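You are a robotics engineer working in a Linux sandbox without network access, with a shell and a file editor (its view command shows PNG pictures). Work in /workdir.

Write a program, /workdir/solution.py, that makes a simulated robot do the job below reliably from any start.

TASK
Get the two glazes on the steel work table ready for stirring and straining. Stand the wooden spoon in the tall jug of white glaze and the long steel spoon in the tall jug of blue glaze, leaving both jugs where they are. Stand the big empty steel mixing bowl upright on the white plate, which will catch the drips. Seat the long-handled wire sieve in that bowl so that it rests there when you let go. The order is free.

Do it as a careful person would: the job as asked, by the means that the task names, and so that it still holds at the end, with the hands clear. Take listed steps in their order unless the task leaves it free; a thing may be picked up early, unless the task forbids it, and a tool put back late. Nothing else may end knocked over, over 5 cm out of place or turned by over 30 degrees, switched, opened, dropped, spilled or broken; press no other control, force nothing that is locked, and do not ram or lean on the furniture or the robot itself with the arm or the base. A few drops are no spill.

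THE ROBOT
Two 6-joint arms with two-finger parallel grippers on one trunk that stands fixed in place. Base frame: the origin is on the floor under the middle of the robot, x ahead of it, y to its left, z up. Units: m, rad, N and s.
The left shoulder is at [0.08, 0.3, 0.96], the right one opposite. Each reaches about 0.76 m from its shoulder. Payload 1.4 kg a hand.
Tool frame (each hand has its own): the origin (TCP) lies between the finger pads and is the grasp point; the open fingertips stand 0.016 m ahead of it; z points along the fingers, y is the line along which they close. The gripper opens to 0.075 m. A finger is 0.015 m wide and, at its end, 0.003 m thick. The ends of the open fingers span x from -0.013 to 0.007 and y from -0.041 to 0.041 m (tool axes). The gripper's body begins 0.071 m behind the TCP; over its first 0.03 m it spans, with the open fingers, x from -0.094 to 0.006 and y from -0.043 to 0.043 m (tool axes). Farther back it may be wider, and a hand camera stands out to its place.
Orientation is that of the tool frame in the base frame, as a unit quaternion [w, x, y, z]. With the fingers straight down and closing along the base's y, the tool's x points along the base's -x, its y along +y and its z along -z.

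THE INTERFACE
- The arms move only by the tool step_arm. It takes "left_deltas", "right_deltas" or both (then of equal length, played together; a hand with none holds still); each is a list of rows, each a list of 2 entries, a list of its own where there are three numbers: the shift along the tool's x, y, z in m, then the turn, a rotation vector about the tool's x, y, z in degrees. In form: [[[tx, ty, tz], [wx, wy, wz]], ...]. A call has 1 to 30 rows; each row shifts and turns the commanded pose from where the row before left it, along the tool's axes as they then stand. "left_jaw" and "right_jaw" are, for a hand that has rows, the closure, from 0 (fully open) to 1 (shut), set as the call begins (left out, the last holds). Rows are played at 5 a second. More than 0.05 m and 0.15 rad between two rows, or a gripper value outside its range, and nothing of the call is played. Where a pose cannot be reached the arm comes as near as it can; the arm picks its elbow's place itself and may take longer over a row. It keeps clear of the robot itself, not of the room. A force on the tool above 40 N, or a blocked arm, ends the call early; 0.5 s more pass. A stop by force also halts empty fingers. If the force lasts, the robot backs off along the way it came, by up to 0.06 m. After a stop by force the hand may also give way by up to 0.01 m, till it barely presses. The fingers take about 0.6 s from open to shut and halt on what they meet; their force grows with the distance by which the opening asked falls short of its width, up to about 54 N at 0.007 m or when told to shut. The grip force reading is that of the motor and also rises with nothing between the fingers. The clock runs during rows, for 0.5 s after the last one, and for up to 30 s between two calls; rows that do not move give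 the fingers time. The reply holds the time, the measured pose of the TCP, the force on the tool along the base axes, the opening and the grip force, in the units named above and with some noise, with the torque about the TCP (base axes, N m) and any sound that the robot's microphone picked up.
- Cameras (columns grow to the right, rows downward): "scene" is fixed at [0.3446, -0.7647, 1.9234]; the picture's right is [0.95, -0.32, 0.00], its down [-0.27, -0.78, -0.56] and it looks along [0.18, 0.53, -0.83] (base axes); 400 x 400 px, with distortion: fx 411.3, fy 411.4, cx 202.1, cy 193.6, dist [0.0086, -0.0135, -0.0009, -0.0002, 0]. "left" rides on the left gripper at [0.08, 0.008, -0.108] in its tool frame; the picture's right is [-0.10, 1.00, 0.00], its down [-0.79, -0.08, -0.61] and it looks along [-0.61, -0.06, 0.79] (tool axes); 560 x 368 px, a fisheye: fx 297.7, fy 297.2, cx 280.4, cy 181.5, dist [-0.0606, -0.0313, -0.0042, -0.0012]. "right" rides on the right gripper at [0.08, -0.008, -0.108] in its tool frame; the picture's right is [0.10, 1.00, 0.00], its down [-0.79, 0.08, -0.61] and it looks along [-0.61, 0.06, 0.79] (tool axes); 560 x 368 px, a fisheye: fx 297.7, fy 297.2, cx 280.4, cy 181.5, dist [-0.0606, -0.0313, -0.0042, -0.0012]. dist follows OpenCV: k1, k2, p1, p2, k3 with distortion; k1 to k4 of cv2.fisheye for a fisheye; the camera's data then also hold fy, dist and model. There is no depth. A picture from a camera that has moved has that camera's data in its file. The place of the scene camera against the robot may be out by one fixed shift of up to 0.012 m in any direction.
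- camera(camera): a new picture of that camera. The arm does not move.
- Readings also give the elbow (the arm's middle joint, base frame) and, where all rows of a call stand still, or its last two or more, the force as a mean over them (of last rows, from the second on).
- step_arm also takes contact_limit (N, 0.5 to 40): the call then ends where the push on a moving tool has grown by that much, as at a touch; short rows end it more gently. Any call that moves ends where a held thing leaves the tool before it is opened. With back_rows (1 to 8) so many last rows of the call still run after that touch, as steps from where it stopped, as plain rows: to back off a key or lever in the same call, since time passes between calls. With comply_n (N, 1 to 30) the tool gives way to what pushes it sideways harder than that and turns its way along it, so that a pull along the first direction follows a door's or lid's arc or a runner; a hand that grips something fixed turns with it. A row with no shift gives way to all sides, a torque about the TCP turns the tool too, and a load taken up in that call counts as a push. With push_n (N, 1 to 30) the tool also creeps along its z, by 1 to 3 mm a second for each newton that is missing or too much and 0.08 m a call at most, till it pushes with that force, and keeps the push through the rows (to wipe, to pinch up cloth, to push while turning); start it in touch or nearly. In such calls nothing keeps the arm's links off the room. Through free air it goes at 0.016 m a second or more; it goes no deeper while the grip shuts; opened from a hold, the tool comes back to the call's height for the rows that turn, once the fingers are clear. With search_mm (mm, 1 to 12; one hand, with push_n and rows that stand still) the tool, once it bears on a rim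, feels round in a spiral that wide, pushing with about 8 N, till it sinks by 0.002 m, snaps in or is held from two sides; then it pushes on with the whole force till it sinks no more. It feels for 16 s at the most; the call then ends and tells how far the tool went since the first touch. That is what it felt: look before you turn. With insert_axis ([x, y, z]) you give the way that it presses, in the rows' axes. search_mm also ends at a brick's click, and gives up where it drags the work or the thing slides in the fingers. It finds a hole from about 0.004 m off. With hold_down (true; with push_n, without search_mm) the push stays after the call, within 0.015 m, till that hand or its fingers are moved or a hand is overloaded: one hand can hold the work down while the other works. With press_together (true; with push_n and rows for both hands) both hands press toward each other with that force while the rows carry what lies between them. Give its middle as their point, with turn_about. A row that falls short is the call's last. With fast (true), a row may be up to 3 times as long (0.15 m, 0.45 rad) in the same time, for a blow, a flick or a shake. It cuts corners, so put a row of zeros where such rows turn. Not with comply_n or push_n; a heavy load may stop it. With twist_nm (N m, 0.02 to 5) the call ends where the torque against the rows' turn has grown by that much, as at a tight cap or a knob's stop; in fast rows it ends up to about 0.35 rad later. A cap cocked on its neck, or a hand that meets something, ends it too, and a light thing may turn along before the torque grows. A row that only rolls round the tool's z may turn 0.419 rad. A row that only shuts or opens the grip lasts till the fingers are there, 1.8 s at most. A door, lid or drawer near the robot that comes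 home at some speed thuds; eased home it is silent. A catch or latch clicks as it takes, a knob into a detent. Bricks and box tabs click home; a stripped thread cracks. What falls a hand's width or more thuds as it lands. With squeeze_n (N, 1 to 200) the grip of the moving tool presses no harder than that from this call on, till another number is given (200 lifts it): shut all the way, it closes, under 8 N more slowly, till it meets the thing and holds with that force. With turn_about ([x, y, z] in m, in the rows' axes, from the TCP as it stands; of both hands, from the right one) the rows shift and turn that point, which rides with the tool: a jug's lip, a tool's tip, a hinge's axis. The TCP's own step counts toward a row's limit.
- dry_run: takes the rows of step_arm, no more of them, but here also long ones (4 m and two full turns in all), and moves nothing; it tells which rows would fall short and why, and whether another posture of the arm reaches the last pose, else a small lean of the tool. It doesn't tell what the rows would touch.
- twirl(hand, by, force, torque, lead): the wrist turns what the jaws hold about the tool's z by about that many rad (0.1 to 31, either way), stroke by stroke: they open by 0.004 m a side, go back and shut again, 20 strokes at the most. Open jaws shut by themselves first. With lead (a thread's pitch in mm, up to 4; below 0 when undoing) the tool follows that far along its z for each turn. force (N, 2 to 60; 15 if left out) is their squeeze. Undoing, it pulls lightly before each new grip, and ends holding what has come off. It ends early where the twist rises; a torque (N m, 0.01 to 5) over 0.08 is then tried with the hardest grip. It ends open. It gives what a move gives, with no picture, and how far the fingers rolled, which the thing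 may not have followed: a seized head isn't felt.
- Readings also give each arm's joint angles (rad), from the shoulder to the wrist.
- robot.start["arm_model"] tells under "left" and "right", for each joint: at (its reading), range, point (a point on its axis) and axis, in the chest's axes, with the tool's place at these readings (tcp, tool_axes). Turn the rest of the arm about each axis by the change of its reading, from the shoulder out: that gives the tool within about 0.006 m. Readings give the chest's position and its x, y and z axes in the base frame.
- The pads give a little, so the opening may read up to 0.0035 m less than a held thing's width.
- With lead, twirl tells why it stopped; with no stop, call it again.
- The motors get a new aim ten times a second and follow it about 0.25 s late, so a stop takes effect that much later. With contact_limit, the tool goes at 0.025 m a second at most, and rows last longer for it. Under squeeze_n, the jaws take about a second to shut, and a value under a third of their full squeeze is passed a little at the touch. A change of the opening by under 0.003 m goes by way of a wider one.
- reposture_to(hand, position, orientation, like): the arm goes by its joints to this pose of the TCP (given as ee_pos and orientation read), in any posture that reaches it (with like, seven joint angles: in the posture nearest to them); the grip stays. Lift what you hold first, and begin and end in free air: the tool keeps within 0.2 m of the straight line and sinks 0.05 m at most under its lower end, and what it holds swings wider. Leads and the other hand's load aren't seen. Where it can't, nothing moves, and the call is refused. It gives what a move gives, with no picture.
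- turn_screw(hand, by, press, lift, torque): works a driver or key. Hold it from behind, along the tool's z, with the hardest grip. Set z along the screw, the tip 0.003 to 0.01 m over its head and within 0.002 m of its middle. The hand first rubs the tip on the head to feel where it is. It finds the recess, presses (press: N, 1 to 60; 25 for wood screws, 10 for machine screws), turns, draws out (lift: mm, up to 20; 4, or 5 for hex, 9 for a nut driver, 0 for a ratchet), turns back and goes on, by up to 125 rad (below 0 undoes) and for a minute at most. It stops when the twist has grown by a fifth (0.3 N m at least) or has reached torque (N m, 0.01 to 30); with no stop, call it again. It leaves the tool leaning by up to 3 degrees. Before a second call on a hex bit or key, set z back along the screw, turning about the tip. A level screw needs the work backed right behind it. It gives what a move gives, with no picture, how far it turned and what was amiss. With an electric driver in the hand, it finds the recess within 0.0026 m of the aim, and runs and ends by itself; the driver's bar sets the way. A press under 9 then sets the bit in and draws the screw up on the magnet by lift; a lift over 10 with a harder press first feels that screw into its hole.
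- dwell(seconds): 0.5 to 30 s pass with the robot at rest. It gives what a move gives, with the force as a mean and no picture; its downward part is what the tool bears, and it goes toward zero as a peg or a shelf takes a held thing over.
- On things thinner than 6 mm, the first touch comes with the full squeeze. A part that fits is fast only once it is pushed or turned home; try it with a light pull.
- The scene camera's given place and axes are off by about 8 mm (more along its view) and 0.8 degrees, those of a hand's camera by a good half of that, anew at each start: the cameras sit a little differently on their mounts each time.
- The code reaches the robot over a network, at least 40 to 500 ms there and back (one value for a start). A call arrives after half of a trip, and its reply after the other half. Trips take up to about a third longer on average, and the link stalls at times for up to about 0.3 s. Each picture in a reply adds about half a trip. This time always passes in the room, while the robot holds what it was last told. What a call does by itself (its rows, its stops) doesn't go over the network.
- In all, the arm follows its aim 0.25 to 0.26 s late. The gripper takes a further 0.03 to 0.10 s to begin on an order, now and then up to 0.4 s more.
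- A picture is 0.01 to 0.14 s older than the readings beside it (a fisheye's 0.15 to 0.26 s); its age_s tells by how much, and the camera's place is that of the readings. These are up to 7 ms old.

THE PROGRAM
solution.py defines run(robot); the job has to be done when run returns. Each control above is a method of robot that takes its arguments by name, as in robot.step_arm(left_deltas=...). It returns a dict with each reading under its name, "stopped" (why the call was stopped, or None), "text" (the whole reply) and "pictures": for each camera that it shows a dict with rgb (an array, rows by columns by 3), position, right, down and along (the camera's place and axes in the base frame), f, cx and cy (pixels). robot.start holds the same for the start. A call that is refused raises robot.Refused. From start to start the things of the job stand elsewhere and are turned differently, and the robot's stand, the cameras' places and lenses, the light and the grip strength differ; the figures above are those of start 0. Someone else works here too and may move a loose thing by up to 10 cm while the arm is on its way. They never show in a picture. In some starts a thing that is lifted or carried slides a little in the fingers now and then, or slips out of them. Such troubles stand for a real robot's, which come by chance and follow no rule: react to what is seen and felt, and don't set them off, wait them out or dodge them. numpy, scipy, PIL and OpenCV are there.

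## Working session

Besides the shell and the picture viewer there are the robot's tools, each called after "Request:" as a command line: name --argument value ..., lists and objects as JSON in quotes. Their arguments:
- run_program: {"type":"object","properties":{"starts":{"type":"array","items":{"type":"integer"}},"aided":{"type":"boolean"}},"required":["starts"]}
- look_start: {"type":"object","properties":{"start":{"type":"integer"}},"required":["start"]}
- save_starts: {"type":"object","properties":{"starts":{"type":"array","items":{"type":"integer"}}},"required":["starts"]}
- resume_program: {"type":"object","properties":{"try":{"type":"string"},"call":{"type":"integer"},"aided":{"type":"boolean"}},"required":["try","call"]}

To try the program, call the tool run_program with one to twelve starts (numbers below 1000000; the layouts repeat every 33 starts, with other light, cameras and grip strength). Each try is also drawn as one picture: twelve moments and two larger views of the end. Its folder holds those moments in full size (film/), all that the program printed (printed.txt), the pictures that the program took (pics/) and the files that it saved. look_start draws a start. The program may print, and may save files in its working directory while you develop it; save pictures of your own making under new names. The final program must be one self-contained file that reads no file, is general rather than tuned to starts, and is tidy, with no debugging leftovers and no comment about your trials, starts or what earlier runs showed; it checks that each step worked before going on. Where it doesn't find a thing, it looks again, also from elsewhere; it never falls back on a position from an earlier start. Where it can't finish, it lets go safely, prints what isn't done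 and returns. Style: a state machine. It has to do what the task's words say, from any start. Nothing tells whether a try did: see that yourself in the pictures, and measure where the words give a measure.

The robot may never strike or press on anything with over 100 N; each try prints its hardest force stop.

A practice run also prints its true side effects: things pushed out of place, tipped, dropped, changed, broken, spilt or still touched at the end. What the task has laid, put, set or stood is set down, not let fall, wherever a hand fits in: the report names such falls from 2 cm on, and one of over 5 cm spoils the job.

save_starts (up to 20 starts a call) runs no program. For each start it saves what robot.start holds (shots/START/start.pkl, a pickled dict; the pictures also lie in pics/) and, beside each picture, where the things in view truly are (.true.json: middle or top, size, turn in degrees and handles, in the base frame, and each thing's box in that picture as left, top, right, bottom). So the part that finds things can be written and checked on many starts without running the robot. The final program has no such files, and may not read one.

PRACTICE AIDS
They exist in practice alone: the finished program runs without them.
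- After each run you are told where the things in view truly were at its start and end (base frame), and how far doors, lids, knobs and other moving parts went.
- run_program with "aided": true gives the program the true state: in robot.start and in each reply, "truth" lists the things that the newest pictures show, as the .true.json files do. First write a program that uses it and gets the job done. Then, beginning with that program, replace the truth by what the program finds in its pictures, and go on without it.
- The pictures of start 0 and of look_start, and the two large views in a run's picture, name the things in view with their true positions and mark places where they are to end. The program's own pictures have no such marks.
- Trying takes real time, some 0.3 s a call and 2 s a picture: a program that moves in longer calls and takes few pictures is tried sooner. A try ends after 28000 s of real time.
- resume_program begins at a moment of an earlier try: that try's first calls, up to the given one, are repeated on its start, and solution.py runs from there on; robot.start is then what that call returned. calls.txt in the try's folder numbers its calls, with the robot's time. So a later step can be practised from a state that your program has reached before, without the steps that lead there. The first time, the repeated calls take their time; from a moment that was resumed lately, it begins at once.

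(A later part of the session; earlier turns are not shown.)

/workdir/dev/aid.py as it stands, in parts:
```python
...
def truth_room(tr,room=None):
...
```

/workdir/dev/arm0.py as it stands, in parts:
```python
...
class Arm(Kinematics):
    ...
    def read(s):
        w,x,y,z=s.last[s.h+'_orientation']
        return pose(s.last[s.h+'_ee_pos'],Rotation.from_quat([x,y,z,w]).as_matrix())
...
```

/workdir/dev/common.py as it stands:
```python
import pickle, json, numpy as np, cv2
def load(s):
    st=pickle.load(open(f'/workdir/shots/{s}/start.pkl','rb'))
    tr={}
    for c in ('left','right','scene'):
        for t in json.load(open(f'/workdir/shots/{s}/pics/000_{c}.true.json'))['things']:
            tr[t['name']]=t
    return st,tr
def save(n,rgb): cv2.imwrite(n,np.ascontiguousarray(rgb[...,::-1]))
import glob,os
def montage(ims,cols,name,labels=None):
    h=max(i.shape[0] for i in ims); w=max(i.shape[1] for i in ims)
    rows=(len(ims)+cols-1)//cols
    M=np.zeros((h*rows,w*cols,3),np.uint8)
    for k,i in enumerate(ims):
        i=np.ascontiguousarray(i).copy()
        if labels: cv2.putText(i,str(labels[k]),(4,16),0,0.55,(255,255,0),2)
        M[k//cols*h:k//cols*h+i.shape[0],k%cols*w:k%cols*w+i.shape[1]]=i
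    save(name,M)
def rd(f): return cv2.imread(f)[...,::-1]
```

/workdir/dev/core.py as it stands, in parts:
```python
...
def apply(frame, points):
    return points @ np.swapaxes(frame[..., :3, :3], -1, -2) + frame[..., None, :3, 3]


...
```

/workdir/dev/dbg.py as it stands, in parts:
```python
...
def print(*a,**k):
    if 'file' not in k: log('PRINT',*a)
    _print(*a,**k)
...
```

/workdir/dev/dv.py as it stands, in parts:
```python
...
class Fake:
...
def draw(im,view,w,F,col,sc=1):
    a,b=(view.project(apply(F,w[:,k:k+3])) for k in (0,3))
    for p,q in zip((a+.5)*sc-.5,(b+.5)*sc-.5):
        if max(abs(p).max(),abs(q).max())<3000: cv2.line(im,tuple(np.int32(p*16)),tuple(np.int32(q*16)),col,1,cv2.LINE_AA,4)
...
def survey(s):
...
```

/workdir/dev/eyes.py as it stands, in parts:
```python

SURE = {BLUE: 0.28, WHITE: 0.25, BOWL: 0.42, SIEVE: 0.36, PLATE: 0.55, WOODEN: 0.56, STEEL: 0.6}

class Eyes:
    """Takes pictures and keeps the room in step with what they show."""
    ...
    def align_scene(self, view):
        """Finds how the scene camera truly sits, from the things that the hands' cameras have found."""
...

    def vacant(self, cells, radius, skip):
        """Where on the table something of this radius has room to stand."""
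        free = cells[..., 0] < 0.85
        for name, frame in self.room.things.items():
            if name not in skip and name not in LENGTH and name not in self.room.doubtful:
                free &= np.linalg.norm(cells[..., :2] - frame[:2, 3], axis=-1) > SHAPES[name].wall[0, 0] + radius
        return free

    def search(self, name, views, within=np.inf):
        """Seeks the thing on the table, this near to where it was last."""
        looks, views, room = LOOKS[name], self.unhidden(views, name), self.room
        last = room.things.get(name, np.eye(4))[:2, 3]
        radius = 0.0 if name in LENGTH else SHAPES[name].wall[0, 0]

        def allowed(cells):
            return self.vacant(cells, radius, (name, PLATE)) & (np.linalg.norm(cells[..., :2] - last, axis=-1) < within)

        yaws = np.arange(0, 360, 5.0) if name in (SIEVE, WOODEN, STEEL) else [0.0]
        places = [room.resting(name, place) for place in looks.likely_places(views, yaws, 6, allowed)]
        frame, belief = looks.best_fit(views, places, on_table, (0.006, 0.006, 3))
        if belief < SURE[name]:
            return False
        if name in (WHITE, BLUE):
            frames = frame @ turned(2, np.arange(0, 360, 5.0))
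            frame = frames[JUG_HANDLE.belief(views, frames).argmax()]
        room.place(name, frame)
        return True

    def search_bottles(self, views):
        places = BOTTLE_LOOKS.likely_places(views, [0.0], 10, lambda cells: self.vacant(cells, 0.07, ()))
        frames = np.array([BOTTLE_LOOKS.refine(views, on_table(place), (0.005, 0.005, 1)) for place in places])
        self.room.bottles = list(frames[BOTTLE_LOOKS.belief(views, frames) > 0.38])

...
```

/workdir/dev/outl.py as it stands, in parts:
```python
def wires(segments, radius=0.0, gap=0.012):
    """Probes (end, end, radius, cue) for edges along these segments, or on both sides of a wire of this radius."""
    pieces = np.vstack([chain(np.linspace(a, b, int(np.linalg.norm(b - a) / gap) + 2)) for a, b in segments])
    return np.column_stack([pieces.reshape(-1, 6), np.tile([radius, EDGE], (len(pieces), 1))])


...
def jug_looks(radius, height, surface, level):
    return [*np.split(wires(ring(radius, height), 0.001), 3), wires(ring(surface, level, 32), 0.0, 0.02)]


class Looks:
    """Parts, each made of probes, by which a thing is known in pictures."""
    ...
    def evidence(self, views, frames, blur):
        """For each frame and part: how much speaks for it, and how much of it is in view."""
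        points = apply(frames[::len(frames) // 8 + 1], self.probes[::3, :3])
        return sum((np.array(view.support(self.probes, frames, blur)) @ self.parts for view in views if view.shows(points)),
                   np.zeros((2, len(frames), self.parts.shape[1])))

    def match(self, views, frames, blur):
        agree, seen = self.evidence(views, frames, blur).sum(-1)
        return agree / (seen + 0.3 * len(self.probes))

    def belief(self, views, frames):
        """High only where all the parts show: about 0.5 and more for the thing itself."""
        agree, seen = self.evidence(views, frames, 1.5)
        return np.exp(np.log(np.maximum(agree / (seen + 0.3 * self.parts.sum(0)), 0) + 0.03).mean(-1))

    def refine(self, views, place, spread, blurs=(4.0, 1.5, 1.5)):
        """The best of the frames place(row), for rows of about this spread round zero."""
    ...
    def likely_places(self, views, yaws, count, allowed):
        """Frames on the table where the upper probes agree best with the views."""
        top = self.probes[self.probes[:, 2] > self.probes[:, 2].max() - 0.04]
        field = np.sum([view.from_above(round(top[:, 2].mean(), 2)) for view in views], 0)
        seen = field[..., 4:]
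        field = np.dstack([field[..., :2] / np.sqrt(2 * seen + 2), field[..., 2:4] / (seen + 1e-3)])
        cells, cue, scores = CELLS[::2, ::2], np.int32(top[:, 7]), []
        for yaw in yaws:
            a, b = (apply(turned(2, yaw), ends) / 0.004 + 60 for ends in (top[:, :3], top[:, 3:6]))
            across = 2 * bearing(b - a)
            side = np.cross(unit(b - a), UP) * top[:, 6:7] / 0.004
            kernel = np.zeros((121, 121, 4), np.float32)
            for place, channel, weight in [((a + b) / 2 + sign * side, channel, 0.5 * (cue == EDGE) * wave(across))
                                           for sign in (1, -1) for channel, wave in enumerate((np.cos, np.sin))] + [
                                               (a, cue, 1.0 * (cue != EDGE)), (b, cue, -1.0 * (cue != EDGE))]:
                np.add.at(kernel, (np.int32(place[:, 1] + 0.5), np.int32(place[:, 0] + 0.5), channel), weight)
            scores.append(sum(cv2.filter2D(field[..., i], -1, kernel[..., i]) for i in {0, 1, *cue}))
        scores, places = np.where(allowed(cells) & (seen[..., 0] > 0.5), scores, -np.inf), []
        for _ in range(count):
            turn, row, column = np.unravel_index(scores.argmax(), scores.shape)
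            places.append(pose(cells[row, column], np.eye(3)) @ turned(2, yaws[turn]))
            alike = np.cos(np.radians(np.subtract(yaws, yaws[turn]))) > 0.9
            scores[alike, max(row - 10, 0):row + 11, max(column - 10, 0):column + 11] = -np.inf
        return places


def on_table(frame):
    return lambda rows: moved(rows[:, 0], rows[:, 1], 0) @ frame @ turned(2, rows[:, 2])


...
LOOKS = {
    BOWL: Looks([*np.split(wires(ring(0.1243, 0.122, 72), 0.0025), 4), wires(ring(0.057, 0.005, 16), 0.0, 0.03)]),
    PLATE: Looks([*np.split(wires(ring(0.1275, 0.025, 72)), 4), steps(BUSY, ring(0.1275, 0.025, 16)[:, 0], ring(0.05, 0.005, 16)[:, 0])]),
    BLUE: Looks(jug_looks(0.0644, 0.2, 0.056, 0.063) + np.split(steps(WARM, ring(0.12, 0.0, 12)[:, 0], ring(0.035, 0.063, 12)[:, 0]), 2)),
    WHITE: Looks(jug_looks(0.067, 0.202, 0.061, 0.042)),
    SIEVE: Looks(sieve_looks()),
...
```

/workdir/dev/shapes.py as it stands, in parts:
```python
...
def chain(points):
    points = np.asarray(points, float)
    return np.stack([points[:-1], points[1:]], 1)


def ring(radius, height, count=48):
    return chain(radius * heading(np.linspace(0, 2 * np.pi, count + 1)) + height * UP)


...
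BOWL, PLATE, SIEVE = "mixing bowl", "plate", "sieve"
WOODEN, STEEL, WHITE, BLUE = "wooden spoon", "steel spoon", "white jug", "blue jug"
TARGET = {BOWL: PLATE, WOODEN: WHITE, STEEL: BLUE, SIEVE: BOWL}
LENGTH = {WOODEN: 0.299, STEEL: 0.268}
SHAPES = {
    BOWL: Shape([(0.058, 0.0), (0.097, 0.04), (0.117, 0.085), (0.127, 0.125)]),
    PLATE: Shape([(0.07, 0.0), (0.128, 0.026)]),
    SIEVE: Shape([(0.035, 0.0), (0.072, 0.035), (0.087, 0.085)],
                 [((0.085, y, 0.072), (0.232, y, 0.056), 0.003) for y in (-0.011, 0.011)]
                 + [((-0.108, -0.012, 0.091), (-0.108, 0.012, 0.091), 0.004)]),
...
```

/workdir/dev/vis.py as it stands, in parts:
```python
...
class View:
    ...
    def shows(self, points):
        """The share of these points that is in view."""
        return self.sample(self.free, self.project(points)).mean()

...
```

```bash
            self.carry(route(arm, self.room, arm.raised(self.placing, self.way.drop + 0.03), (name,), level), 0.03)
        return change

    def carry(self, postures, step):
        self.trail += list(postures)
        self.move(self.arm, postures, step)
        if self.arm.reading("opening") < HELD[self.name][0]:
            raise Setback(f"the {self.name} has slipped out")

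    def let_go(self, rise):
        arm = self.arm
        arm.load, self.trail = np.zeros((0, 4)), []
        arm.grip(self.way.opening if self.way else NARROW)
        arm.follow([arm.raised(arm.posture(), rise)], 0.015)

    def find(self, name):
        """Looks for the thing where it was last, then round that place, then over the whole table."""
        room = self.room
        last = room.things.get(name)
        rounds = [] if last is None else [((-12, 12), 0.16), ((-35, -18, 0, 18, 35), 0.35)]
        for offsets, within in rounds + [(None, np.inf)]:
            views = self.look_at(name, offsets)
            if self.eyes.search(name, views, within):
                if last is not None and abs(room.things[name] - last)[:2, 3].max() < 0.012:
                    self.trusted.add(name)
                return
            if name in TARGET and TARGET[name] in room.things and self.eyes.in_place(name, views):
                self.done.add(name)
                return
        room.things.pop(name, None)
        self.tries[self.name] += 2
        raise Setback(f"the {name} is nowhere to be seen")

    def look_at(self, name, offsets):
        """Views of a thing's place from these azimuths beside it; without offsets, of the whole table."""
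        if offsets is None:
            views = [view for arm in self.arms for view in self.sweep(arm, np.add(SWEEP[arm.hand], 8))]
        else:
            arm = self.by_nearness(name)[0]
            views = self.sweep(arm, np.degrees(bearing(self.room.things[name][:3, 3] - arm.base)) + offsets)
        return views + [self.eyes.look()]

    def sweep(self, arm, azimuths):
        """Views from above with the camera on either side of the hand. The arm ends parked."""
        poses = [arm.aim(azimuth, 0.41, 1.28, 62, -18, -110) for azimuth in azimuths]
        poses.append(arm.aim(azimuths[-1], 0.3, 1.25, 50, 0, 0))
        poses += [arm.aim(azimuth, 0.41, 1.28, 62, 18, 110) for azimuth in azimuths[::-1]]
        views = []
        for frame in poses:
            self.go(arm, arm.inverse(frame)[0], NARROW)
            views.append(self.eyes.look(arm))
        self.go(arm, self.parked(arm))
        return views

    def by_nearness(self, name):
        return sorted(self.arms, key=lambda arm: np.linalg.norm(self.room.things[name][:3, 3] - arm.base))

    def parked(self, arm):
        return arm.inverse(arm.aim(45 * np.sign(arm.base[1]), 0.26, 1.2, 50, 0, 0))[0]

    def go(self, arm, posture, opening=None):
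        """Takes an empty hand to the posture, with the other arm out of the way."""
        for other in self.arms:
            if other is not arm and abs(other.aimed() - self.parked(other)).max() > 0.05:
                self.move(other, route(other, self.room, self.parked(other)))
        self.arm = arm
        self.move(arm, route(arm, self.room, posture), opening=opening)

    def move(self, arm, postures, step=0.04, **options):
        stop = arm.follow(postures, step, **options)
        if stop:
            raise Setback(stop)


def run(robot):
    Job(robot).run()
E
cat > dbg.py <<'E'


# ---------------- development wrapper
import pickle, time
NAMES={'steel mixing bowl':(BOWL,0),'white plate':(PLATE,0),'sieve':(SIEVE,-0.061),'wooden spoon':(WOODEN,0),'serving spoon':(STEEL,0),'white glaze jug':(WHITE,0.0185),'blue glaze jug':(BLUE,0.0185)}
np.set_printoptions(precision=3,suppress=True,linewidth=200)
G=dict(n=0,truth={},t=0,last=None,rec=[],views={},fit=None)
def log(*a):
    with open('log.txt','a') as f: print(*a,file=f)
class Proxy:
    def __init__(s,r): s.r=r; s.start=r.start; s.Refused=r.Refused; s.note(r.start)
    def note(s,r):
        G['t']=r.get('time_s',G['t']); t=r.get('truth') or []
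        if isinstance(t,dict): t=t.get('things',t)
        for a in t:
            if a['name'] in NAMES:
                n=NAMES[a['name']][0]; o=G['truth'].get(n); a=dict(a,n=G['n'])
                if o and n!=G.get('busy') and (np.linalg.norm(np.subtract(a['centre'],o['centre']))>0.004 or abs(a['yaw']-o['yaw'])>4): log('    !!MOVED',n,o['centre'],o['yaw'],o['tilt'],'->',a['centre'],a['yaw'],a['tilt'],'calls',o['n'],G['n'])
                G['truth'][n]=a
    def __getattr__(s,k):
        def f(**kw):
            r=getattr(s.r,k)(**kw); G['n']+=1; s.note(r)
            snd=[(a,b) for a,b in r.items() if 'sound' in a or 'heard' in a]
            if r.get('stopped') or snd: log('    STOP',G['n'],str(r.get('stopped'))[:70],snd or '')
            return r
        return f
def err(name,F):
    t=G['truth'].get(name)
    if F is None: return 'None'
    o='at %s yaw %.0f tilt %.0f'%(F[:3,3],np.degrees(bearing(F[:3,0])),np.degrees(np.arccos(np.clip(F[2,2],-1,1))))
    if not t: return o
    off={v[0]:v[1] for v in NAMES.values()}[name]
    c=apply(F,np.array([[-off,0,t['size'][2]/2]]))[0]
    o+=' ERR %s'%((c-t['centre'])*1000).round()
    if 'handles' in t:
        h={WOODEN:(-0.059,0,0.006),STEEL:(-0.037,0,0.010),SIEVE:(0.169,0,0.061)}[name]
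        o+=' h %s'%((apply(F,np.array([h]))[0]-t['handles'][0])*1000).round()
    return o+' true yaw %.0f tilt %.0f age %d'%(t['yaw'],t['tilt'],G['n']-t['n'])
def wrap(cls,name,after,before=None):
    f=getattr(cls,name)
    def g(s,*a,**k):
        b=before and before(s,*a,**k); r=f(s,*a,**k); after(s,r,b,*a,**k); return r
    setattr(cls,name,g)
def _look(s,r,b,arm=None): r.index=G['n']; r.camera=arm.hand if arm else 'scene'
wrap(Eyes,'look',_look)
def _fit(s,r,b,*a,**k): G['fit']=r
wrap(Looks,'best_fit',_fit)
def _ev(s,r,b,*a): G['ev']=r
wrap(Looks,'evidence',_ev)
def keep(kind):
    def before(s,*a,**k):
        views=[x for x in a if isinstance(x,list)][0]; vs=[]
        for v in views:
            d={k:x for k,x in v.__dict__.items() if k not in('rgb','fields','free')}; d['free']=cv2.imencode('.png',v.free)[1]; vs.append(d)
        args=[(x.hand,x.tool(),x.reading('opening')) if isinstance(x,Arm) else x for x in a if not isinstance(x,list)]
        G['rec'].append(dict(kind=kind,n=G['n'],views=vs,args=args,things=dict(s.room.things),doubtful=set(s.room.doubtful),truth=dict(G['truth'])))
        return time.process_time()
    return before
def dt(b): return '%.1fs'%(time.process_time()-b)
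wrap(Eyes,'search',lambda s,r,b,name,*a:log('  search',name,r,'%.2f'%G['fit'][1],err(name,s.room.things[name] if r else G['fit'][0]),dt(b)),keep('search'))
wrap(Eyes,'search_bottles',lambda s,r,b,*a:log('  bottles',*[f[:2,3] for f in s.room.bottles]),keep('bottles'))
wrap(Eyes,'recheck',lambda s,r,b,name,*a:log('  recheck',name,G['ev'].sum(-1)[:,0].round(),'%.2f'%(G['ev'][0].sum()/(G['ev'][1].sum()+1e-6)),err(name,r)),keep('recheck'))
def _held(s,r,b,arm,name,grasp,views):
    d=np.linalg.inv(grasp)@np.linalg.inv(G['fit'][0])@arm.tool(); d=np.linalg.inv(d)
    log('  held',name,'%.2f'%G['fit'][1],'shift',(d[:3,3]*1000).round(),'turn',np.degrees(rotvec(d[:3,:3])).round(),'open',arm.reading('opening'),err(name,G['fit'][0]),dt(b))
wrap(Eyes,'held',_held,keep('held'))
wrap(Eyes,'standing',lambda s,r,b,name,*a:log('  standing',name,r,'%.2f'%G['fit'][1],err(name,G['fit'][0])),keep('standing'))
wrap(Eyes,'seated',lambda s,r,b,*a:log('  seated',r,'%.2f'%G['fit'][1],err(SIEVE,G['fit'][0])),keep('seated'))
wrap(Eyes,'align_scene',lambda s,r,b,v:log('  scene',((v.frame-b)[:3,3]*1000).round(),np.degrees(rotvec(b[:3,:3].T@v.frame[:3,:3])).round(1)),lambda s,v:v.frame)
wrap(Arm,'calibrate',lambda s,r,b,v:log('  calibrated',s.hand,np.degrees(s.turn_error).round(1)))
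wrap(Arm,'grip',lambda s,r,b,o:log('  grip',o,'->',s.reading('opening'),'call',G['n']))
wrap(Job,'plan',lambda s,r,b:log('  plan',r[0].hand,'TURN' if r[1].target is None else 'direct',r[2][:3,3],r[2][:3,2].round(2),np.degrees(r[0].solve(s.room.things[s.name]@r[2])[0]).round(),dt(b)),lambda s:time.process_time())
wrap(Job,'bring_over',lambda s,r,b:log('  over change %.2f'%r,np.degrees(s.placing).round(),dt(b)),lambda s:time.process_time())
def _state(k):
    def before(s):
        G['busy']=s.name if k in('carry','align','place','turn','verify') else None
        if k!='choose': log(k.upper(),s.name,'call',G['n'],'t',G['t'])
    wrap(Job,'on_'+k,lambda *a:None,before)
for _k in State:
    if _k is not State.END: _state(_k.name.lower())
_print=print
def print(*a,**k):
    if 'file' not in k: log('PRINT',*a)
    _print(*a,**k)
def run(robot):
    job=Job(Proxy(robot))
    try: job.run()
    finally:
        pickle.dump(G['rec'],open('rec.pkl','wb')); log('END',G['n'],G['t'],dict(job.tries),'cpu %.0f'%time.process_time())
E
cat > mkd.sh <<'E'
#!/bin/bash
cd /workdir/dev; ./mk.sh core.py shapes.py vis.py outl.py eyes.py arm.py plan.py job.py "$@"
E
chmod +x mkd.sh; ./mkd.sh dbg.py; grep -n "self.reach\|self.tool\b" core.py arm.py | head; python -c "exec(open('../solution.py').read())"
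sed -i "s/('core','shapes','vis','outl','arm','plan','aid')/('core','shapes','vis','outl','eyes','arm','plan','job','aid')/" dv.py
cat > v1.py <<'E'
from dv import *
import sys
from multiprocessing import Pool
cv2.setNumThreads(1)
bf=Looks.best_fit; L={}
def best_fit(self,views,frames,vary,spread):
    frames=np.array([self.refine(views,vary(f),spread) for f in frames]); b=self.belief(views,frames); L['r']=frames,b
    return frames[b.argmax()],b.max()
Looks.best_fit=best_fit
def one(s):
    st,tr,A,V=survey(s); T=truth_room(tr); views=V['right']+V['left']; out={}
    room=Room(); eyes=Eyes(Fake(st),[],room)
    for name in SURE:
        t0=time.time(); eyes.search(name,views); R,B=L['r']; F=T.things.get(name,moved(.465,.11,.9))
        e=(R-F)[:,:2,3]*1000; a=np.degrees(bearing(R[:,:3,0]@F[:3,:3]))*(name in(SIEVE,WOODEN,STEEL)); ok=(np.linalg.norm(e,axis=1)<22)&(abs(a)<10)
        i=np.argmax(B*ok); j=np.argmax(B*~ok)
        out[name]='%2d: #%d %.2f %s / %.2f %s %.0f %.1fs'%(s,i if ok.any() else -1,B[i]*ok.any(),e[i].round(),B[j],e[j].round(),a[j],time.time()-t0)
    v=V['scene']; f0=v.frame; eyes.align_scene(v)
    out['scene']='%2d: '%s+' '.join('%.2f'%LOOKS[n].match([v],F[None],1.5)[0] for n,F in room.things.items())+str(np.degrees(rotvec(f0[:3,:3].T@v.frame[:3,:3])).round(1))
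    return out
if __name__=='__main__':
    with Pool(2) as p: O=p.map(one,[int(a) for a in sys.argv[1:]] or SURV)
    for n in O[0]:
        print(n)
        for k in range(0,len(O),2): print('  '+''.join('%-62s'%o[n] for o in O[k:k+2]))
E
OMP_NUM_THREADS=1 python v1.py
```

```text
core.py:80:        self.reach = self.home[:3, :3].T @ (self.home[:3, 3] - centre)
core.py:103:        return pose(self.joints(q)[..., 3, :] + axes @ self.reach, axes)
core.py:108:        centre = frame[..., :3, 3] - frame[..., :3, :3] @ self.reach - self.base
core.py:126:        aside = (self.tool_axes(0.0, *angles) @ self.reach)[1]
arm.py:41:        ends = [*self.joints(self.posture()), apply(self.tool(), np.array([[-0.044, 0, -0.12]]))[0]]
arm.py:43:        return [apply(self.tool(), part) for part in parts] + [np.vstack([a + cube, b + cube]) for a, b in chain(ends)]
blue jug
   0: #0 0.47 [-1.  5.] / 0.19 [-65. 464.] -0 2.8s               1: #0 0.49 [-3. -1.] / 0.20 [-70. 485.] -0 2.6s              
   7: #0 0.61 [-2.  4.] / 0.23 [ -25. -150.] -0 2.7s            11: #0 0.55 [-2. -5.] / 0.20 [ -29. -158.] -0 2.8s            
  27: #0 0.56 [-0. -2.] / 0.25 [ -27. -158.] -0 2.5s            32: #0 0.50 [-1.  6.] / 0.28 [ -22. -150.] -0 2.6s            
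   3: #0 0.48 [-6. -1.] / 0.19 [-63. 505.] -0 2.4s               5: #0 0.60 [-5. -6.] / 0.18 [ -29. -158.] -0 2.7s            
  13: #0 0.36 [  2. -13.] / 0.18 [ -19. -149.] -0 2.7s          14: #0 0.45 [1. 3.] / 0.16 [ -22. -149.] -0 2.7s              
  19: #0 0.55 [-3. -9.] / 0.22 [ -26. -160.] -0 2.6s            22: #0 0.43 [-2. -2.] / 0.19 [120. -35.] -0 2.5s              
  29: #0 0.52 [1. 4.] / 0.27 [ -29. -157.] -0 2.7s              36: #0 0.59 [-1. -2.] / 0.21 [ -29. -156.] -0 2.5s            
white jug
   0: #1 0.38 [-2.  4.] / 0.33 [ 280. -503.] 0 2.6s              1: #1 0.38 [-1.  3.] / 0.24 [-39. 386.] 0 2.4s               
   7: #0 0.51 [-1.  4.] / 0.27 [-30. 887.] 0 2.6s               11: #0 0.43 [-3. -3.] / 0.25 [-25. 618.] 0 2.4s               
  27: #3 0.37 [-1. -1.] / 0.28 [ -6. 915.] 0 2.4s               32: #0 0.43 [2. 3.] / 0.34 [ 185. -253.] 0 2.6s               
   3: #5 0.34 [-9. -5.] / 0.28 [ 272. -508.] 0 2.5s              5: #0 0.41 [-5. -4.] / 0.25 [ 20. 688.] 0 2.6s               
  13: #0 0.41 [-0.  5.] / 0.30 [ 280. -507.] 0 2.8s             14: #0 0.39 [0. 4.] / 0.32 [ 126. -212.] 0 2.6s               
  19: #0 0.45 [-3. -6.] / 0.33 [ 259. -470.] 0 2.6s             22: #2 0.28 [-1. -7.] / 0.29 [ 114. -211.] 0 2.7s             
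  29: #4 0.32 [-4.  1.] / 0.39 [ 313. -470.] 0 2.6s             36: #2 0.40 [-4. -1.] / 0.28 [-34. 890.] 0 2.6s               
mixing bowl
   0: #0 0.81 [-2.  4.] / 0.28 [ 60. 843.] -0 2.7s               1: #0 0.75 [-5.  1.] / 0.23 [-9. 35.] -0 2.5s                
   7: #0 0.82 [-6.  4.] / 0.47 [-13.  23.] -0 2.7s              11: #0 0.83 [-8.  4.] / 0.32 [-14.  35.] -0 2.6s              
  27: #0 0.73 [-2.  0.] / 0.21 [-213.  611.] 0 2.7s             32: #0 0.82 [-5.  1.] / 0.47 [-23.   3.] -0 2.5s              
   3: #0 0.84 [-12.  -2.] / 0.31 [-17.  34.] -0 2.6s             5: #0 0.85 [-8.  2.] / 0.36 [-9. 26.] -0 2.6s                
  13: #0 0.77 [-3.  6.] / 0.24 [-162.  561.] -0 2.5s            14: #0 0.81 [-3.  4.] / 0.27 [ 93. 429.] -0 2.5s              
  19: #0 0.81 [-7. -0.] / 0.26 [ 69. 418.] -0 2.5s              22: #-1 0.00 [ 50. 405.] / 0.23 [ 54. 788.] -0 2.5s           
  29: #0 0.68 [-2. -3.] / 0.22 [-168.  609.] -0 2.7s            36: #0 0.86 [-6. -6.] / 0.24 [ 62. 831.] -0 2.5s              
sieve
   0: #0 0.60 [-8.  4.] / 0.37 [-9.  1.] 147 2.9s                1: #0 0.61 [ 3. -0.] / 0.35 [10. -0.] 146 2.6s               
   7: #0 0.69 [-3. -0.] / 0.41 [-3. -1.] 71 2.7s                11: #0 0.72 [1. 2.] / 0.40 [1. 3.] 34 2.6s                    
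  27: #0 0.58 [-3.  0.] / 0.44 [9. 3.] 102 2.9s                 32: #1 0.53 [-8. -0.] / 0.44 [-1.  0.] 106 2.6s               
   3: #0 0.69 [-4. -0.] / 0.38 [-1.  1.] -40 2.6s                5: #0 0.63 [-5.  3.] / 0.54 [-5. -0.] 103 3.0s               
  13: #0 0.49 [-8.  9.] / 0.30 [ -24. -419.] -19 3.1s           14: #0 0.49 [-8.  3.] / 0.38 [-9.  2.] 88 2.7s                
  19: #0 0.65 [ 2. -2.] / 0.34 [2. 6.] -163 3.0s                22: #0 0.67 [-3.  2.] / 0.44 [-4.  2.] 33 2.5s                
  29: #0 0.41 [-6.  2.] / 0.26 [ 316. -151.] -42 2.7s           36: #0 0.71 [-2. -2.] / 0.33 [-0. -1.] -40 3.1s               
plate
   0: #0 0.83 [-9.  4.] / 0.42 [  9. 636.] -0 2.3s               1: #0 0.99 [-7. -5.] / 0.39 [29. -6.] -0 2.3s                
   7: #0 0.93 [-9.  4.] / 0.45 [ 10. 621.] -0 2.3s              11: #0 0.76 [-2. -0.] / 0.50 [ 18. 612.] -0 2.3s              
  27: #0 0.91 [-6. -1.] / 0.49 [ 19. 630.] -0 2.6s              32: #0 0.81 [-5.  3.] / 0.44 [-5. 26.] -0 2.6s                
   3: #0 0.89 [-7.  3.] / 0.42 [ 10. 623.] -0 2.5s               5: #0 0.98 [-8. -6.] / 0.46 [  7. 634.] -0 2.4s              
  13: #0 0.81 [-4.  6.] / 0.36 [ 15. 257.] -0 2.7s              14: #0 0.91 [-7.  0.] / 0.44 [-10.  23.] -0 2.2s              
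  19: #0 0.83 [ -2. -12.] / 0.40 [ 24. 622.] -0 2.4s            22: #0 0.83 [-6.  2.] / 0.39 [  4. -40.] -0 2.4s              
  29: #0 0.68 [-3.  7.] / 0.50 [-2. 25.] 0 2.6s                 36: #0 1.09 [-6.  0.] / 0.43 [ 12. 622.] -0 2.4s              
wooden spoon
   0: #0 0.81 [-3.  5.] / 0.51 [-3. -4.] -180 2.6s               1: #0 0.78 [-4.  3.] / 0.52 [ -4. -28.] 0 2.9s               
   7: #0 0.81 [-4.  2.] / 0.50 [-4. -4.] -180 3.0s              11: #0 0.75 [-5.  3.] / 0.44 [-5. -6.] -180 3.5s              
  27: #0 0.76 [-5.  4.] / 0.43 [-5. -5.] -180 3.2s              32: #0 0.82 [-8.  0.] / 0.48 [-8. -5.] -180 3.3s              
   3: #0 0.77 [-15.  -1.] / 0.47 [-15.  -8.] -180 3.2s           5: #0 0.77 [-9.  1.] / 0.46 [-9. -8.] 180 3.0s               
  13: #0 0.83 [-3.  7.] / 0.50 [-3. -2.] -180 3.1s              14: #0 0.79 [-4.  4.] / 0.49 [ -4. -28.] 1 2.6s               
  19: #0 0.78 [-5. -1.] / 0.41 [-5. -8.] 180 3.3s               22: #0 0.70 [3. 1.] / 0.40 [ 4. 35.] -1 3.0s                  
  29: #0 0.70 [-5. -0.] / 0.42 [ -5. -10.] -180 3.0s            36: #0 0.77 [-10.  -2.] / 0.48 [-10. -12.] -180 3.4s          
steel spoon
   0: #0 0.94 [-0.  5.] / 0.45 [-119.  762.] -5 3.5s             1: #0 0.99 [-3.  3.] / 0.48 [-105.  248.] -175 3.7s          
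   7: #0 1.00 [-4.  3.] / 0.44 [-106.  350.] -175 3.5s          11: #0 0.95 [-5.  4.] / 0.52 [-105.  289.] -176 3.7s          
  27: #0 0.86 [-1. -0.] / 0.46 [-302.  260.] -83 3.5s           32: #0 0.94 [-3.  2.] / 0.57 [ -28. -419.] -92 3.7s           
   3: #0 0.87 [-12.  -1.] / 0.37 [-112.  261.] -178 3.6s         5: #0 0.92 [-6.  1.] / 0.62 [-115.  340.] 6 3.8s             
  13: #0 1.00 [-1.  7.] / 0.51 [-104.  255.] -174 3.9s          14: #0 0.97 [-1.  3.] / 0.60 [-112.  334.] 7 3.4s             
  19: #0 0.92 [-4. -0.] / 0.52 [-105.  284.] -175 3.8s          22: #0 0.80 [-0.  3.] / 0.43 [-104.  348.] 179 3.3s           
  29: #0 0.86 [-2. -1.] / 0.40 [-112.  312.] -178 3.1s          36: #0 0.90 [-7. -3.] / 0.53 [-110.  262.] -176 3.4s          
scene
   0: 0.40 0.42 0.87 0.39 0.58 0.71 0.64[ 0.3 -0.8 -0.1]         1: 0.34 0.38 0.83 0.34 0.74 0.48 0.54[-0.6  0.1  0.6]        
   7: 0.39 0.50 0.93 0.45 0.60 0.56 0.60[ 0.3 -0.   0. ]        11: 0.29 0.32 0.86 0.44 0.56 0.68 0.66[0.1 0.7 0.6]           
  27: 0.39 0.21 0.65 0.43 0.93 0.27 0.42[-0.3 -0.3 -0.3]        32: 0.38 0.35 0.86 0.43 0.82 0.58 0.57[0.  0.3 0.2]           
   3: 0.33 0.35 0.86 0.30 0.46 0.57 0.57[ 0.3 -0.7  1. ]         5: 0.36 0.27 0.82 0.32 0.61 0.68 0.62[ 0.2 -0.1 -0.2]        
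  13: 0.16 0.49 0.89 0.45 0.68 0.55 0.62[-0.1 -0.2 -0. ]        14: 0.35 0.27 0.84 0.39 0.78 0.57 0.58[-0.1 -0.1 -0.3]        
  19: 0.35 0.34 0.79 0.59 0.60 0.67 0.60[-0.1 -0.3 -0.2]        22: 0.28 0.08 0.36 0.58 0.58 0.59[-0.   0.9 -0.9]             
  29: 0.32 -0.05 0.84 0.54 0.49 0.60 0.63[-0.3 -0.4 -0.5]       36: 0.28 0.07 0.50 0.42 1.03 0.14 0.08[0.4 0.6 0.4]           
```

```bash
cd /workdir/dev; python - <<'E'
s=open('outl.py').read()
s=s.replace('''    return [*np.split(wires(ring(radius, height), 0.001), 3), wires(ring(surface, level, 32), 0.0, 0.02)]
''','''    wall = wires(chain([(0, 0, 0.02), (0, 0, 0.19)]), 0.0, 0.008)
    wall[:, 6] = surface + (radius - surface) * (wall[:, 2] - level) / (height - level) + 0.001
    return [*np.split(wires(ring(radius, height), 0.001), 3), wires(ring(surface, level, 32), 0.0, 0.02), wall]
''')
s=s.replace('''        top = self.probes[self.probes[:, 2] > self.probes[:, 2].max() - 0.04]
''','''        top = self.probes[(self.probes[:, 2] > self.probes[:, 2].max() - 0.04) & (self.probes[:, 6] < 0.01)]
''')
open('outl.py','w').write(s)
s=open('eyes.py').read()
s=s.replace("SURE = {BLUE: 0.28, WHITE: 0.25, BOWL: 0.42, SIEVE: 0.36, PLATE: 0.55, WOODEN: 0.56, STEEL: 0.6}","SURE = {BOWL: 0.5, BLUE: 0.3, PLATE: 0.56, SIEVE: 0.36, WHITE: 0.27, WOODEN: 0.58, STEEL: 0.68}")
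a=s.index("    def vacant"); b=s.index("    def search(")
s=s[:a]+'''    def vacant(self, cells, radius, skip=()):
        """Where on the table the middle of something of this radius can be."""
        free = cells[..., 0] < 0.85
        for name, frame in self.room.things.items():
            if name not in skip and name not in LENGTH and name not in self.room.doubtful:
                free &= np.linalg.norm(cells[..., :2] - frame[:2, 3], axis=-1) > SHAPES[name].wall[-1, 0] + radius - 0.03
        return free

'''+s[b:]
s=s.replace("SHAPES[name].wall[0, 0]\n","SHAPES[name].wall[-1, 0]\n").replace("self.vacant(cells, radius, (name, PLATE))","self.vacant(cells, radius, (name, TARGET.get(name)))").replace("self.vacant(cells, 0.07, ())","self.vacant(cells, 0.07)")
s=s.replace("looks.likely_places(views, yaws, 6, allowed)","looks.likely_places(views, yaws, 8, allowed)")
open('eyes.py','w').write(s)
E
OMP_NUM_THREADS=1 python v1.py | awk '/^blue|^white|^scene/{p=1} /^mix|^sieve|^plate|^wood|^steel/{p=0} p'; python - <<'E'
from dv import *
ims=[]
for s in (36,27,13):
    st,tr,A,V=survey(s); room=truth_room(tr); eyes=Eyes(Fake(st),[],room); v=V['scene']; eyes.align_scene(v)
    im=cv2.resize(v.rgb,None,fx=1.3,fy=1.3)
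    for n,F in room.things.items(): draw(im,v,LOOKS[n].probes[LOOKS[n].probes[:,7]==0],F,(255,0,0),1.3)
    ims.append(im)
montage(ims,3,'m.png')
E
```

```text
blue jug
   0: #0 0.44 [-2.  5.] / 0.20 [ -28. -150.] -0 3.1s             1: #0 0.44 [-4. -7.] / 0.17 [ -24. -150.] -0 3.1s            
   7: #0 0.58 [-2.  3.] / 0.25 [ -22. -150.] -0 2.8s            11: #0 0.52 [-2. -5.] / 0.20 [ -29. -158.] -0 3.2s            
  27: #0 0.51 [ 1. -1.] / 0.26 [ -28. -159.] -0 3.2s            32: #0 0.47 [-1.  5.] / 0.29 [ -21. -150.] -0 2.9s            
   3: #0 0.47 [-1.  2.] / 0.20 [ -25. -159.] -0 3.1s             5: #0 0.57 [-5. -6.] / 0.20 [ -28. -157.] -0 2.9s            
  13: #0 0.36 [  2. -12.] / 0.19 [ -18. -150.] -0 3.1s          14: #0 0.42 [0. 3.] / 0.17 [ -23. -148.] -0 3.3s              
  19: #0 0.53 [-3. -9.] / 0.22 [ -26. -160.] -0 3.0s            22: #0 0.40 [-1. -1.] / 0.19 [ -23. -160.] -0 3.3s            
  29: #0 0.48 [1. 4.] / 0.28 [ -29. -157.] -0 3.1s              36: #0 0.57 [-0. -2.] / 0.21 [ -28. -155.] -0 2.9s            
white jug
   0: #0 0.31 [-2.  4.] / 0.21 [ 293. -465.] 0 2.8s              1: #0 0.35 [-2.  3.] / 0.19 [-47. 877.] 0 3.0s               
   7: #0 0.36 [-1.  4.] / 0.21 [ 327. 1035.] 0 2.8s             11: #0 0.33 [-2. -1.] / 0.25 [ 331. 1026.] 0 3.0s             
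  27: #2 0.34 [-1. -1.] / 0.20 [ 363. 1068.] 0 2.9s             32: #0 0.40 [2. 3.] / 0.19 [ 291. -542.] 0 2.8s               
   3: #2 0.27 [-9. -5.] / 0.22 [ 325. 1034.] 0 2.9s              5: #0 0.37 [-5. -4.] / 0.22 [ 296. 1035.] 0 2.6s             
  13: #0 0.37 [-0.  5.] / 0.19 [ 281. -507.] 0 3.1s             14: #0 0.36 [0. 5.] / 0.19 [ 279. -448.] 0 2.9s               
  19: #0 0.31 [-2. -5.] / 0.22 [ 347. 1030.] 0 3.0s             22: #1 0.21 [-1. -6.] / 0.19 [-30. 871.] 0 2.9s               
  29: #2 0.31 [-4.  2.] / 0.23 [ 313. -470.] 0 3.1s             36: #1 0.24 [-4. -1.] / 0.22 [ 331. 1038.] 0 2.6s             
scene
   0: 0.87 0.43 0.57 0.39 0.47 0.71 0.64[ 0.3 -0.9 -0.1]         1: 0.81 0.28 0.74 0.35 0.34 0.48 0.54[-0.5 -0.1  0.6]        
   7: 0.93 0.38 0.61 0.43 0.47 0.56 0.60[ 0.5 -0.   0.1]        11: 0.86 0.30 0.57 0.44 0.35 0.69 0.66[0.1 0.7 0.6]           
  27: 0.66 0.37 0.93 0.44 0.22 0.27[-0.4 -0.3 -0.3]             32: 0.86 0.37 0.82 0.42 0.34 0.58 0.57[0.  0.3 0.2]           
   3: 0.86 0.27 0.51 0.30 0.56 0.57[ 0.3 -0.7  1.2]              5: 0.81 0.35 0.61 0.32 0.31 0.68 0.62[ 0.2 -0.1 -0.1]        
  13: 0.89 0.19 0.68 0.45 0.47 0.55 0.62[-0.1 -0.2  0. ]        14: 0.84 0.36 0.77 0.38 0.28 0.57 0.58[ 0.2 -0.3 -0.3]        
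  19: 0.78 0.37 0.62 0.58 0.39 0.66 0.61[-0.3 -0.3 -0.1]        22: 0.76 0.30 0.58 0.37 0.50 0.60[-0.   1.  -0.7]             
  29: 0.84 0.32 0.50 0.55 0.33 0.60 0.64[-0.3 -0.4 -0.6]        36: 0.50 0.30 1.02 0.42 0.14 0.08[0.4 0.6 0.5]                
```

View /workdir/dev/m.png

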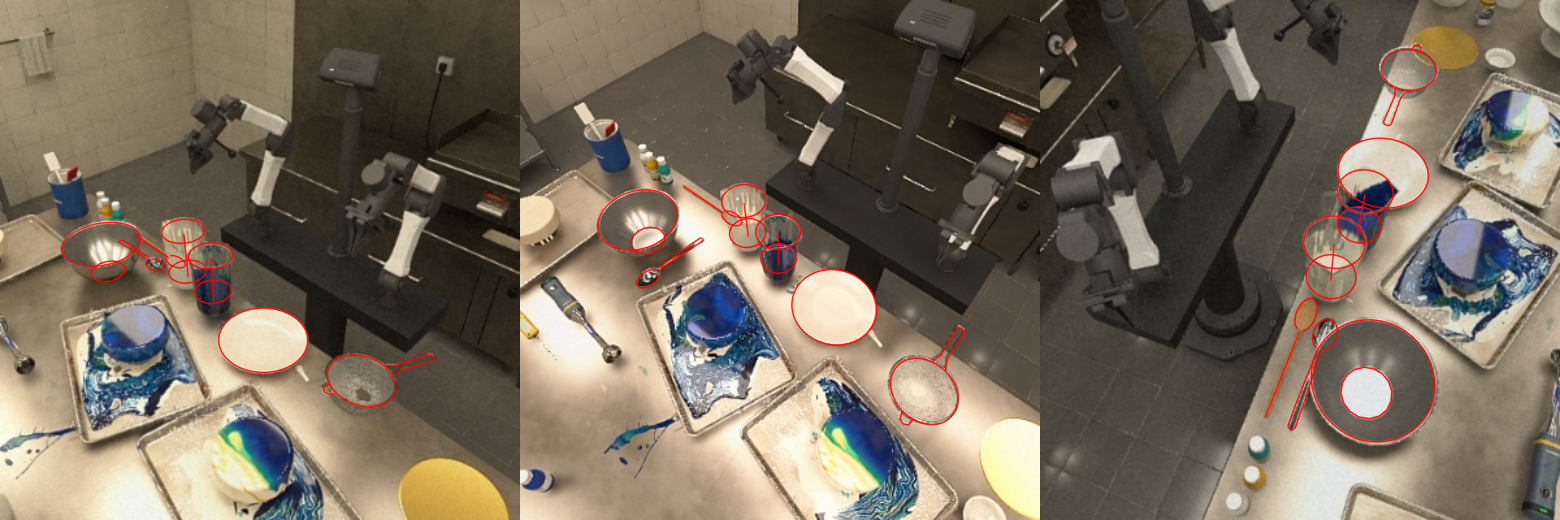

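```bash
cd /workdir/dev; cat > v6.py <<'E'
from dv import *
D=[]
for s in (0,1,27,3,22,36,13):
    st,tr,A,V=survey(s); room=truth_room(tr); views=V['right']+V['left']
    for name in (BLUE,WHITE):
        F=LOOKS[name].refine(views,on_table(room.things[name]),(0.006,0.006,0.01)); views=[v for v in views if v.shows(apply(F,LOOKS[name].probes[:,:3]))>0] if name==WHITE else views
        D.append((name,F,views))
        a,b=LOOKS[name].evidence(views,F[None],1.5)[:,0]; print(s,name,(a/b).round(2),(b/LOOKS[name].parts.sum(0)).round(1)[:5]) if name==WHITE else 0
    for v in V['right']+V['left']: v.fields={}
def ev(mk,name):
    L=Looks(mk); return np.mean([L.match(v,F[None],1.5)[0] for n,F,v in D if n==name])
for name in (WHITE,BLUE):
    print(name,'wall z x r .05...070')
    for z in np.arange(0.01,0.2,0.03): print('%.3f'%z,*['%5.2f'%ev([wires(chain([(0,0,z),(0,0,z+.02)]),r,0.005)],name) for r in np.arange(0.05,0.071,0.002)])
print('white ring z x r .052...070')
for z in (0.0,0.006,0.036,0.04,0.044,0.048,0.196,0.2,0.204): print('%.3f'%z,*['%5.2f'%ev([wires(ring(r,z))],WHITE) for r in np.arange(0.052,0.071,0.002)])
E
OMP_NUM_THREADS=1 python v6.py
```

```text
0 white jug [0.18 0.48 0.39 0.55 0.21] [4.7 5.1 4.  5.3 3.7]
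1 white jug [0.3  0.44 0.43 0.4  0.33] [4.7 5.3 4.7 6.1 4.5]
27 white jug [0.2  0.26 0.54 0.44 0.2 ] [3.5 3.7 3.  5.2 2.9]
3 white jug [0.17 0.34 0.39 0.42 0.12] [4.  5.1 3.7 5.4 3.5]
22 white jug [0.32 0.09 0.23 0.42 0.22] [5.3 4.9 3.9 5.4 4.2]
36 white jug [0.17 0.51 0.45 0.48 0.18] [3.6 4.8 3.8 5.5 3.7]
13 white jug [0.19 0.5  0.49 0.51 0.22] [5.2 4.9 4.4 5.6 4.2]
white jug wall z x r .05...070
0.010  0.34  0.34  0.33  0.31  0.29  0.29  0.31  0.31  0.29  0.25  0.20
0.040  0.31  0.32  0.29  0.24  0.20  0.20  0.22  0.23  0.22  0.20  0.18
0.070  0.30  0.30  0.25  0.20  0.18  0.19  0.21  0.23  0.23  0.19  0.14
0.100  0.33  0.32  0.28  0.22  0.17  0.14  0.15  0.17  0.17  0.14  0.09
0.130  0.35  0.40  0.40  0.34  0.25  0.18  0.17  0.19  0.18  0.12  0.08
0.160  0.35  0.35  0.35  0.32  0.26  0.22  0.19  0.14  0.11  0.10  0.08
0.190  0.16  0.16  0.16  0.14  0.06 -0.00 -0.00  0.03  0.05  0.05  0.02
blue jug wall z x r .05...070
0.010  0.45  0.49  0.53  0.53  0.50  0.43  0.36  0.30  0.25  0.22  0.18
0.040  0.43  0.44  0.46  0.47  0.45  0.41  0.35  0.27  0.18  0.12  0.07
0.070  0.36  0.37  0.38  0.38  0.36  0.30  0.24  0.19  0.15  0.14  0.13
0.100  0.24  0.25  0.24  0.23  0.23  0.23  0.22  0.19  0.15  0.12  0.10
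0.130  0.30  0.28  0.24  0.21  0.19  0.18  0.15  0.12  0.09  0.07  0.05
0.160  0.21  0.25  0.25  0.23  0.21  0.18  0.15  0.12  0.09  0.06  0.03
0.190  0.15  0.16  0.17  0.23  0.30  0.31  0.25  0.17  0.10  0.03 -0.02
white ring z x r .052...070
0.000  0.25  0.29  0.33  0.34  0.34  0.33  0.32  0.31  0.30  0.30
0.006  0.22  0.27  0.32  0.35  0.35  0.34  0.33  0.33  0.32  0.32
0.036  0.14  0.17  0.23  0.32  0.41  0.46  0.45  0.40  0.34  0.30
0.040  0.15  0.19  0.26  0.36  0.43  0.45  0.41  0.36  0.31  0.27
0.044  0.17  0.23  0.31  0.39  0.43  0.42  0.37  0.33  0.29  0.24
0.048  0.22  0.29  0.37  0.41  0.41  0.38  0.34  0.31  0.27  0.22
0.196  0.11  0.13  0.15  0.17  0.18  0.19  0.21  0.24  0.23  0.19
0.200  0.09  0.12  0.15  0.18  0.19  0.21  0.25  0.29  0.30  0.26
0.204  0.08  0.10  0.13  0.17  0.20  0.23  0.27  0.33  0.34  0.30
```

```bash
cd /workdir/dev; python - <<'E'
s=open('outl.py').read()
s=s.replace('''    wall = wires(chain([(0, 0, 0.02), (0, 0, 0.19)]), 0.0, 0.008)
    wall[:, 6] = surface + (radius - surface) * (wall[:, 2] - level) / (height - level) + 0.001
    return [*np.split(wires(ring(radius, height), 0.001), 3), wires(ring(surface, level, 32), 0.0, 0.02), wall]
''','''    return [*np.split(wires(ring(radius, height), 0.001), 2), *np.split(wires(ring(surface, level, 32), 0.0, 0.02), 2)]
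''').replace("(self.probes[:, 2] > self.probes[:, 2].max() - 0.04) & (self.probes[:, 6] < 0.01)","self.probes[:, 2] > self.probes[:, 2].max() - 0.04").replace("jug_looks(0.067, 0.202, 0.061, 0.042)","jug_looks(0.067, 0.204, 0.0615, 0.04)")
s=s.replace("agree / (seen + 0.3 * self.parts.sum(0))","agree / (seen + 0.6 * self.parts.sum(0))")
open('outl.py','w').write(s)
s=open('eyes.py').read()
s=s.replace("        free = cells[..., 0] < 0.85\n","        free = np.min([np.linalg.norm((cells - arm.base)[..., :2], axis=-1) for arm in self.arms], 0) < 0.76\n")
s=s.replace("SURE = {BOWL: 0.5, BLUE: 0.3, PLATE: 0.56, SIEVE: 0.36, WHITE: 0.27, WOODEN: 0.58, STEEL: 0.68}","SURE = {BOWL: 0.45, BLUE: 0.28, PLATE: 0.52, SIEVE: 0.33, WHITE: 0.25, WOODEN: 0.53, STEEL: 0.62}")
open('eyes.py','w').write(s)
E
sed -i 's/Eyes(Fake(st),\[\],room)/Eyes(Fake(st),list(A.values()),room)/' v1.py
cat >> v1.py <<'E'
E
OMP_NUM_THREADS=1 python v1.py | awk '/^blue|^white/{p=1} /^mix|^sieve|^plate|^wood|^steel|^scene/{p=0} p'; ./mkd.sh dbg.py
```

```text
blue jug
   0: #0 0.45 [-1.  5.] / 0.21 [ -28. -150.] -0 2.6s             1: #0 0.43 [-3. -1.] / 0.15 [ -25. -151.] -0 2.8s            
   7: #0 0.54 [-2.  4.] / 0.22 [ -25. -150.] -0 2.6s            11: #0 0.49 [-2. -5.] / 0.20 [ -29. -158.] -0 2.8s            
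  27: #0 0.53 [-0. -2.] / 0.27 [ -27. -158.] -0 2.7s            32: #0 0.46 [-1.  6.] / 0.27 [ -22. -150.] -0 2.8s            
   3: #0 0.45 [-6. -1.] / 0.22 [156. 373.] -0 2.7s               5: #0 0.54 [-5. -6.] / 0.18 [ -29. -158.] -0 2.8s            
  13: #0 0.32 [  2. -13.] / 0.17 [ -19. -149.] -0 2.7s          14: #0 0.42 [1. 3.] / 0.23 [150. 367.] -0 3.0s                
  19: #0 0.50 [-3. -9.] / 0.21 [ -26. -160.] -0 2.7s            22: #0 0.36 [-2. -2.] / 0.17 [ -24. -164.] -0 2.8s            
  29: #0 0.52 [1. 4.] / 0.27 [ -29. -157.] -0 2.9s              36: #0 0.53 [-1. -2.] / 0.23 [ -29. -156.] -0 2.7s            
white jug
   0: #0 0.46 [-2.  4.] / 0.18 [185. 534.] 0 2.6s                1: #0 0.41 [-2.  2.] / 0.14 [163. 509.] 0 2.7s               
   7: #0 0.50 [-2.  4.] / 0.19 [-30. 886.] 0 2.6s               11: #0 0.44 [-3. -3.] / 0.21 [-25. 617.] 0 2.7s               
  27: #1 0.27 [-1. -1.] / 0.17 [120. 246.] 0 2.6s               32: #0 0.44 [1. 3.] / 0.17 [ 289. -542.] 0 2.9s               
   3: #1 0.30 [-9. -5.] / 0.21 [128. 240.] 0 2.9s                5: #0 0.44 [-6. -4.] / 0.16 [-26. 848.] 0 2.7s               
  13: #0 0.48 [-1.  5.] / 0.16 [188. 526.] 0 2.9s               14: #0 0.39 [-1.  4.] / 0.20 [175. 518.] 0 2.9s               
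  19: #0 0.45 [-3. -6.] / 0.21 [129. 224.] 0 2.8s               22: #1 0.25 [-2. -6.] / 0.19 [ 219. -478.] 0 2.8s             
  29: #1 0.35 [-4.  2.] / 0.19 [131. 252.] 0 2.8s               36: #1 0.32 [-5. -1.] / 0.15 [-35. 890.] 0 2.7s               
```

```bash
cd /workdir/dev; sed -i 's/WHITE: 0.25, WOODEN/WHITE: 0.23, WOODEN/' eyes.py; ./mkd.sh dbg.py
```

```text
(no output)
```

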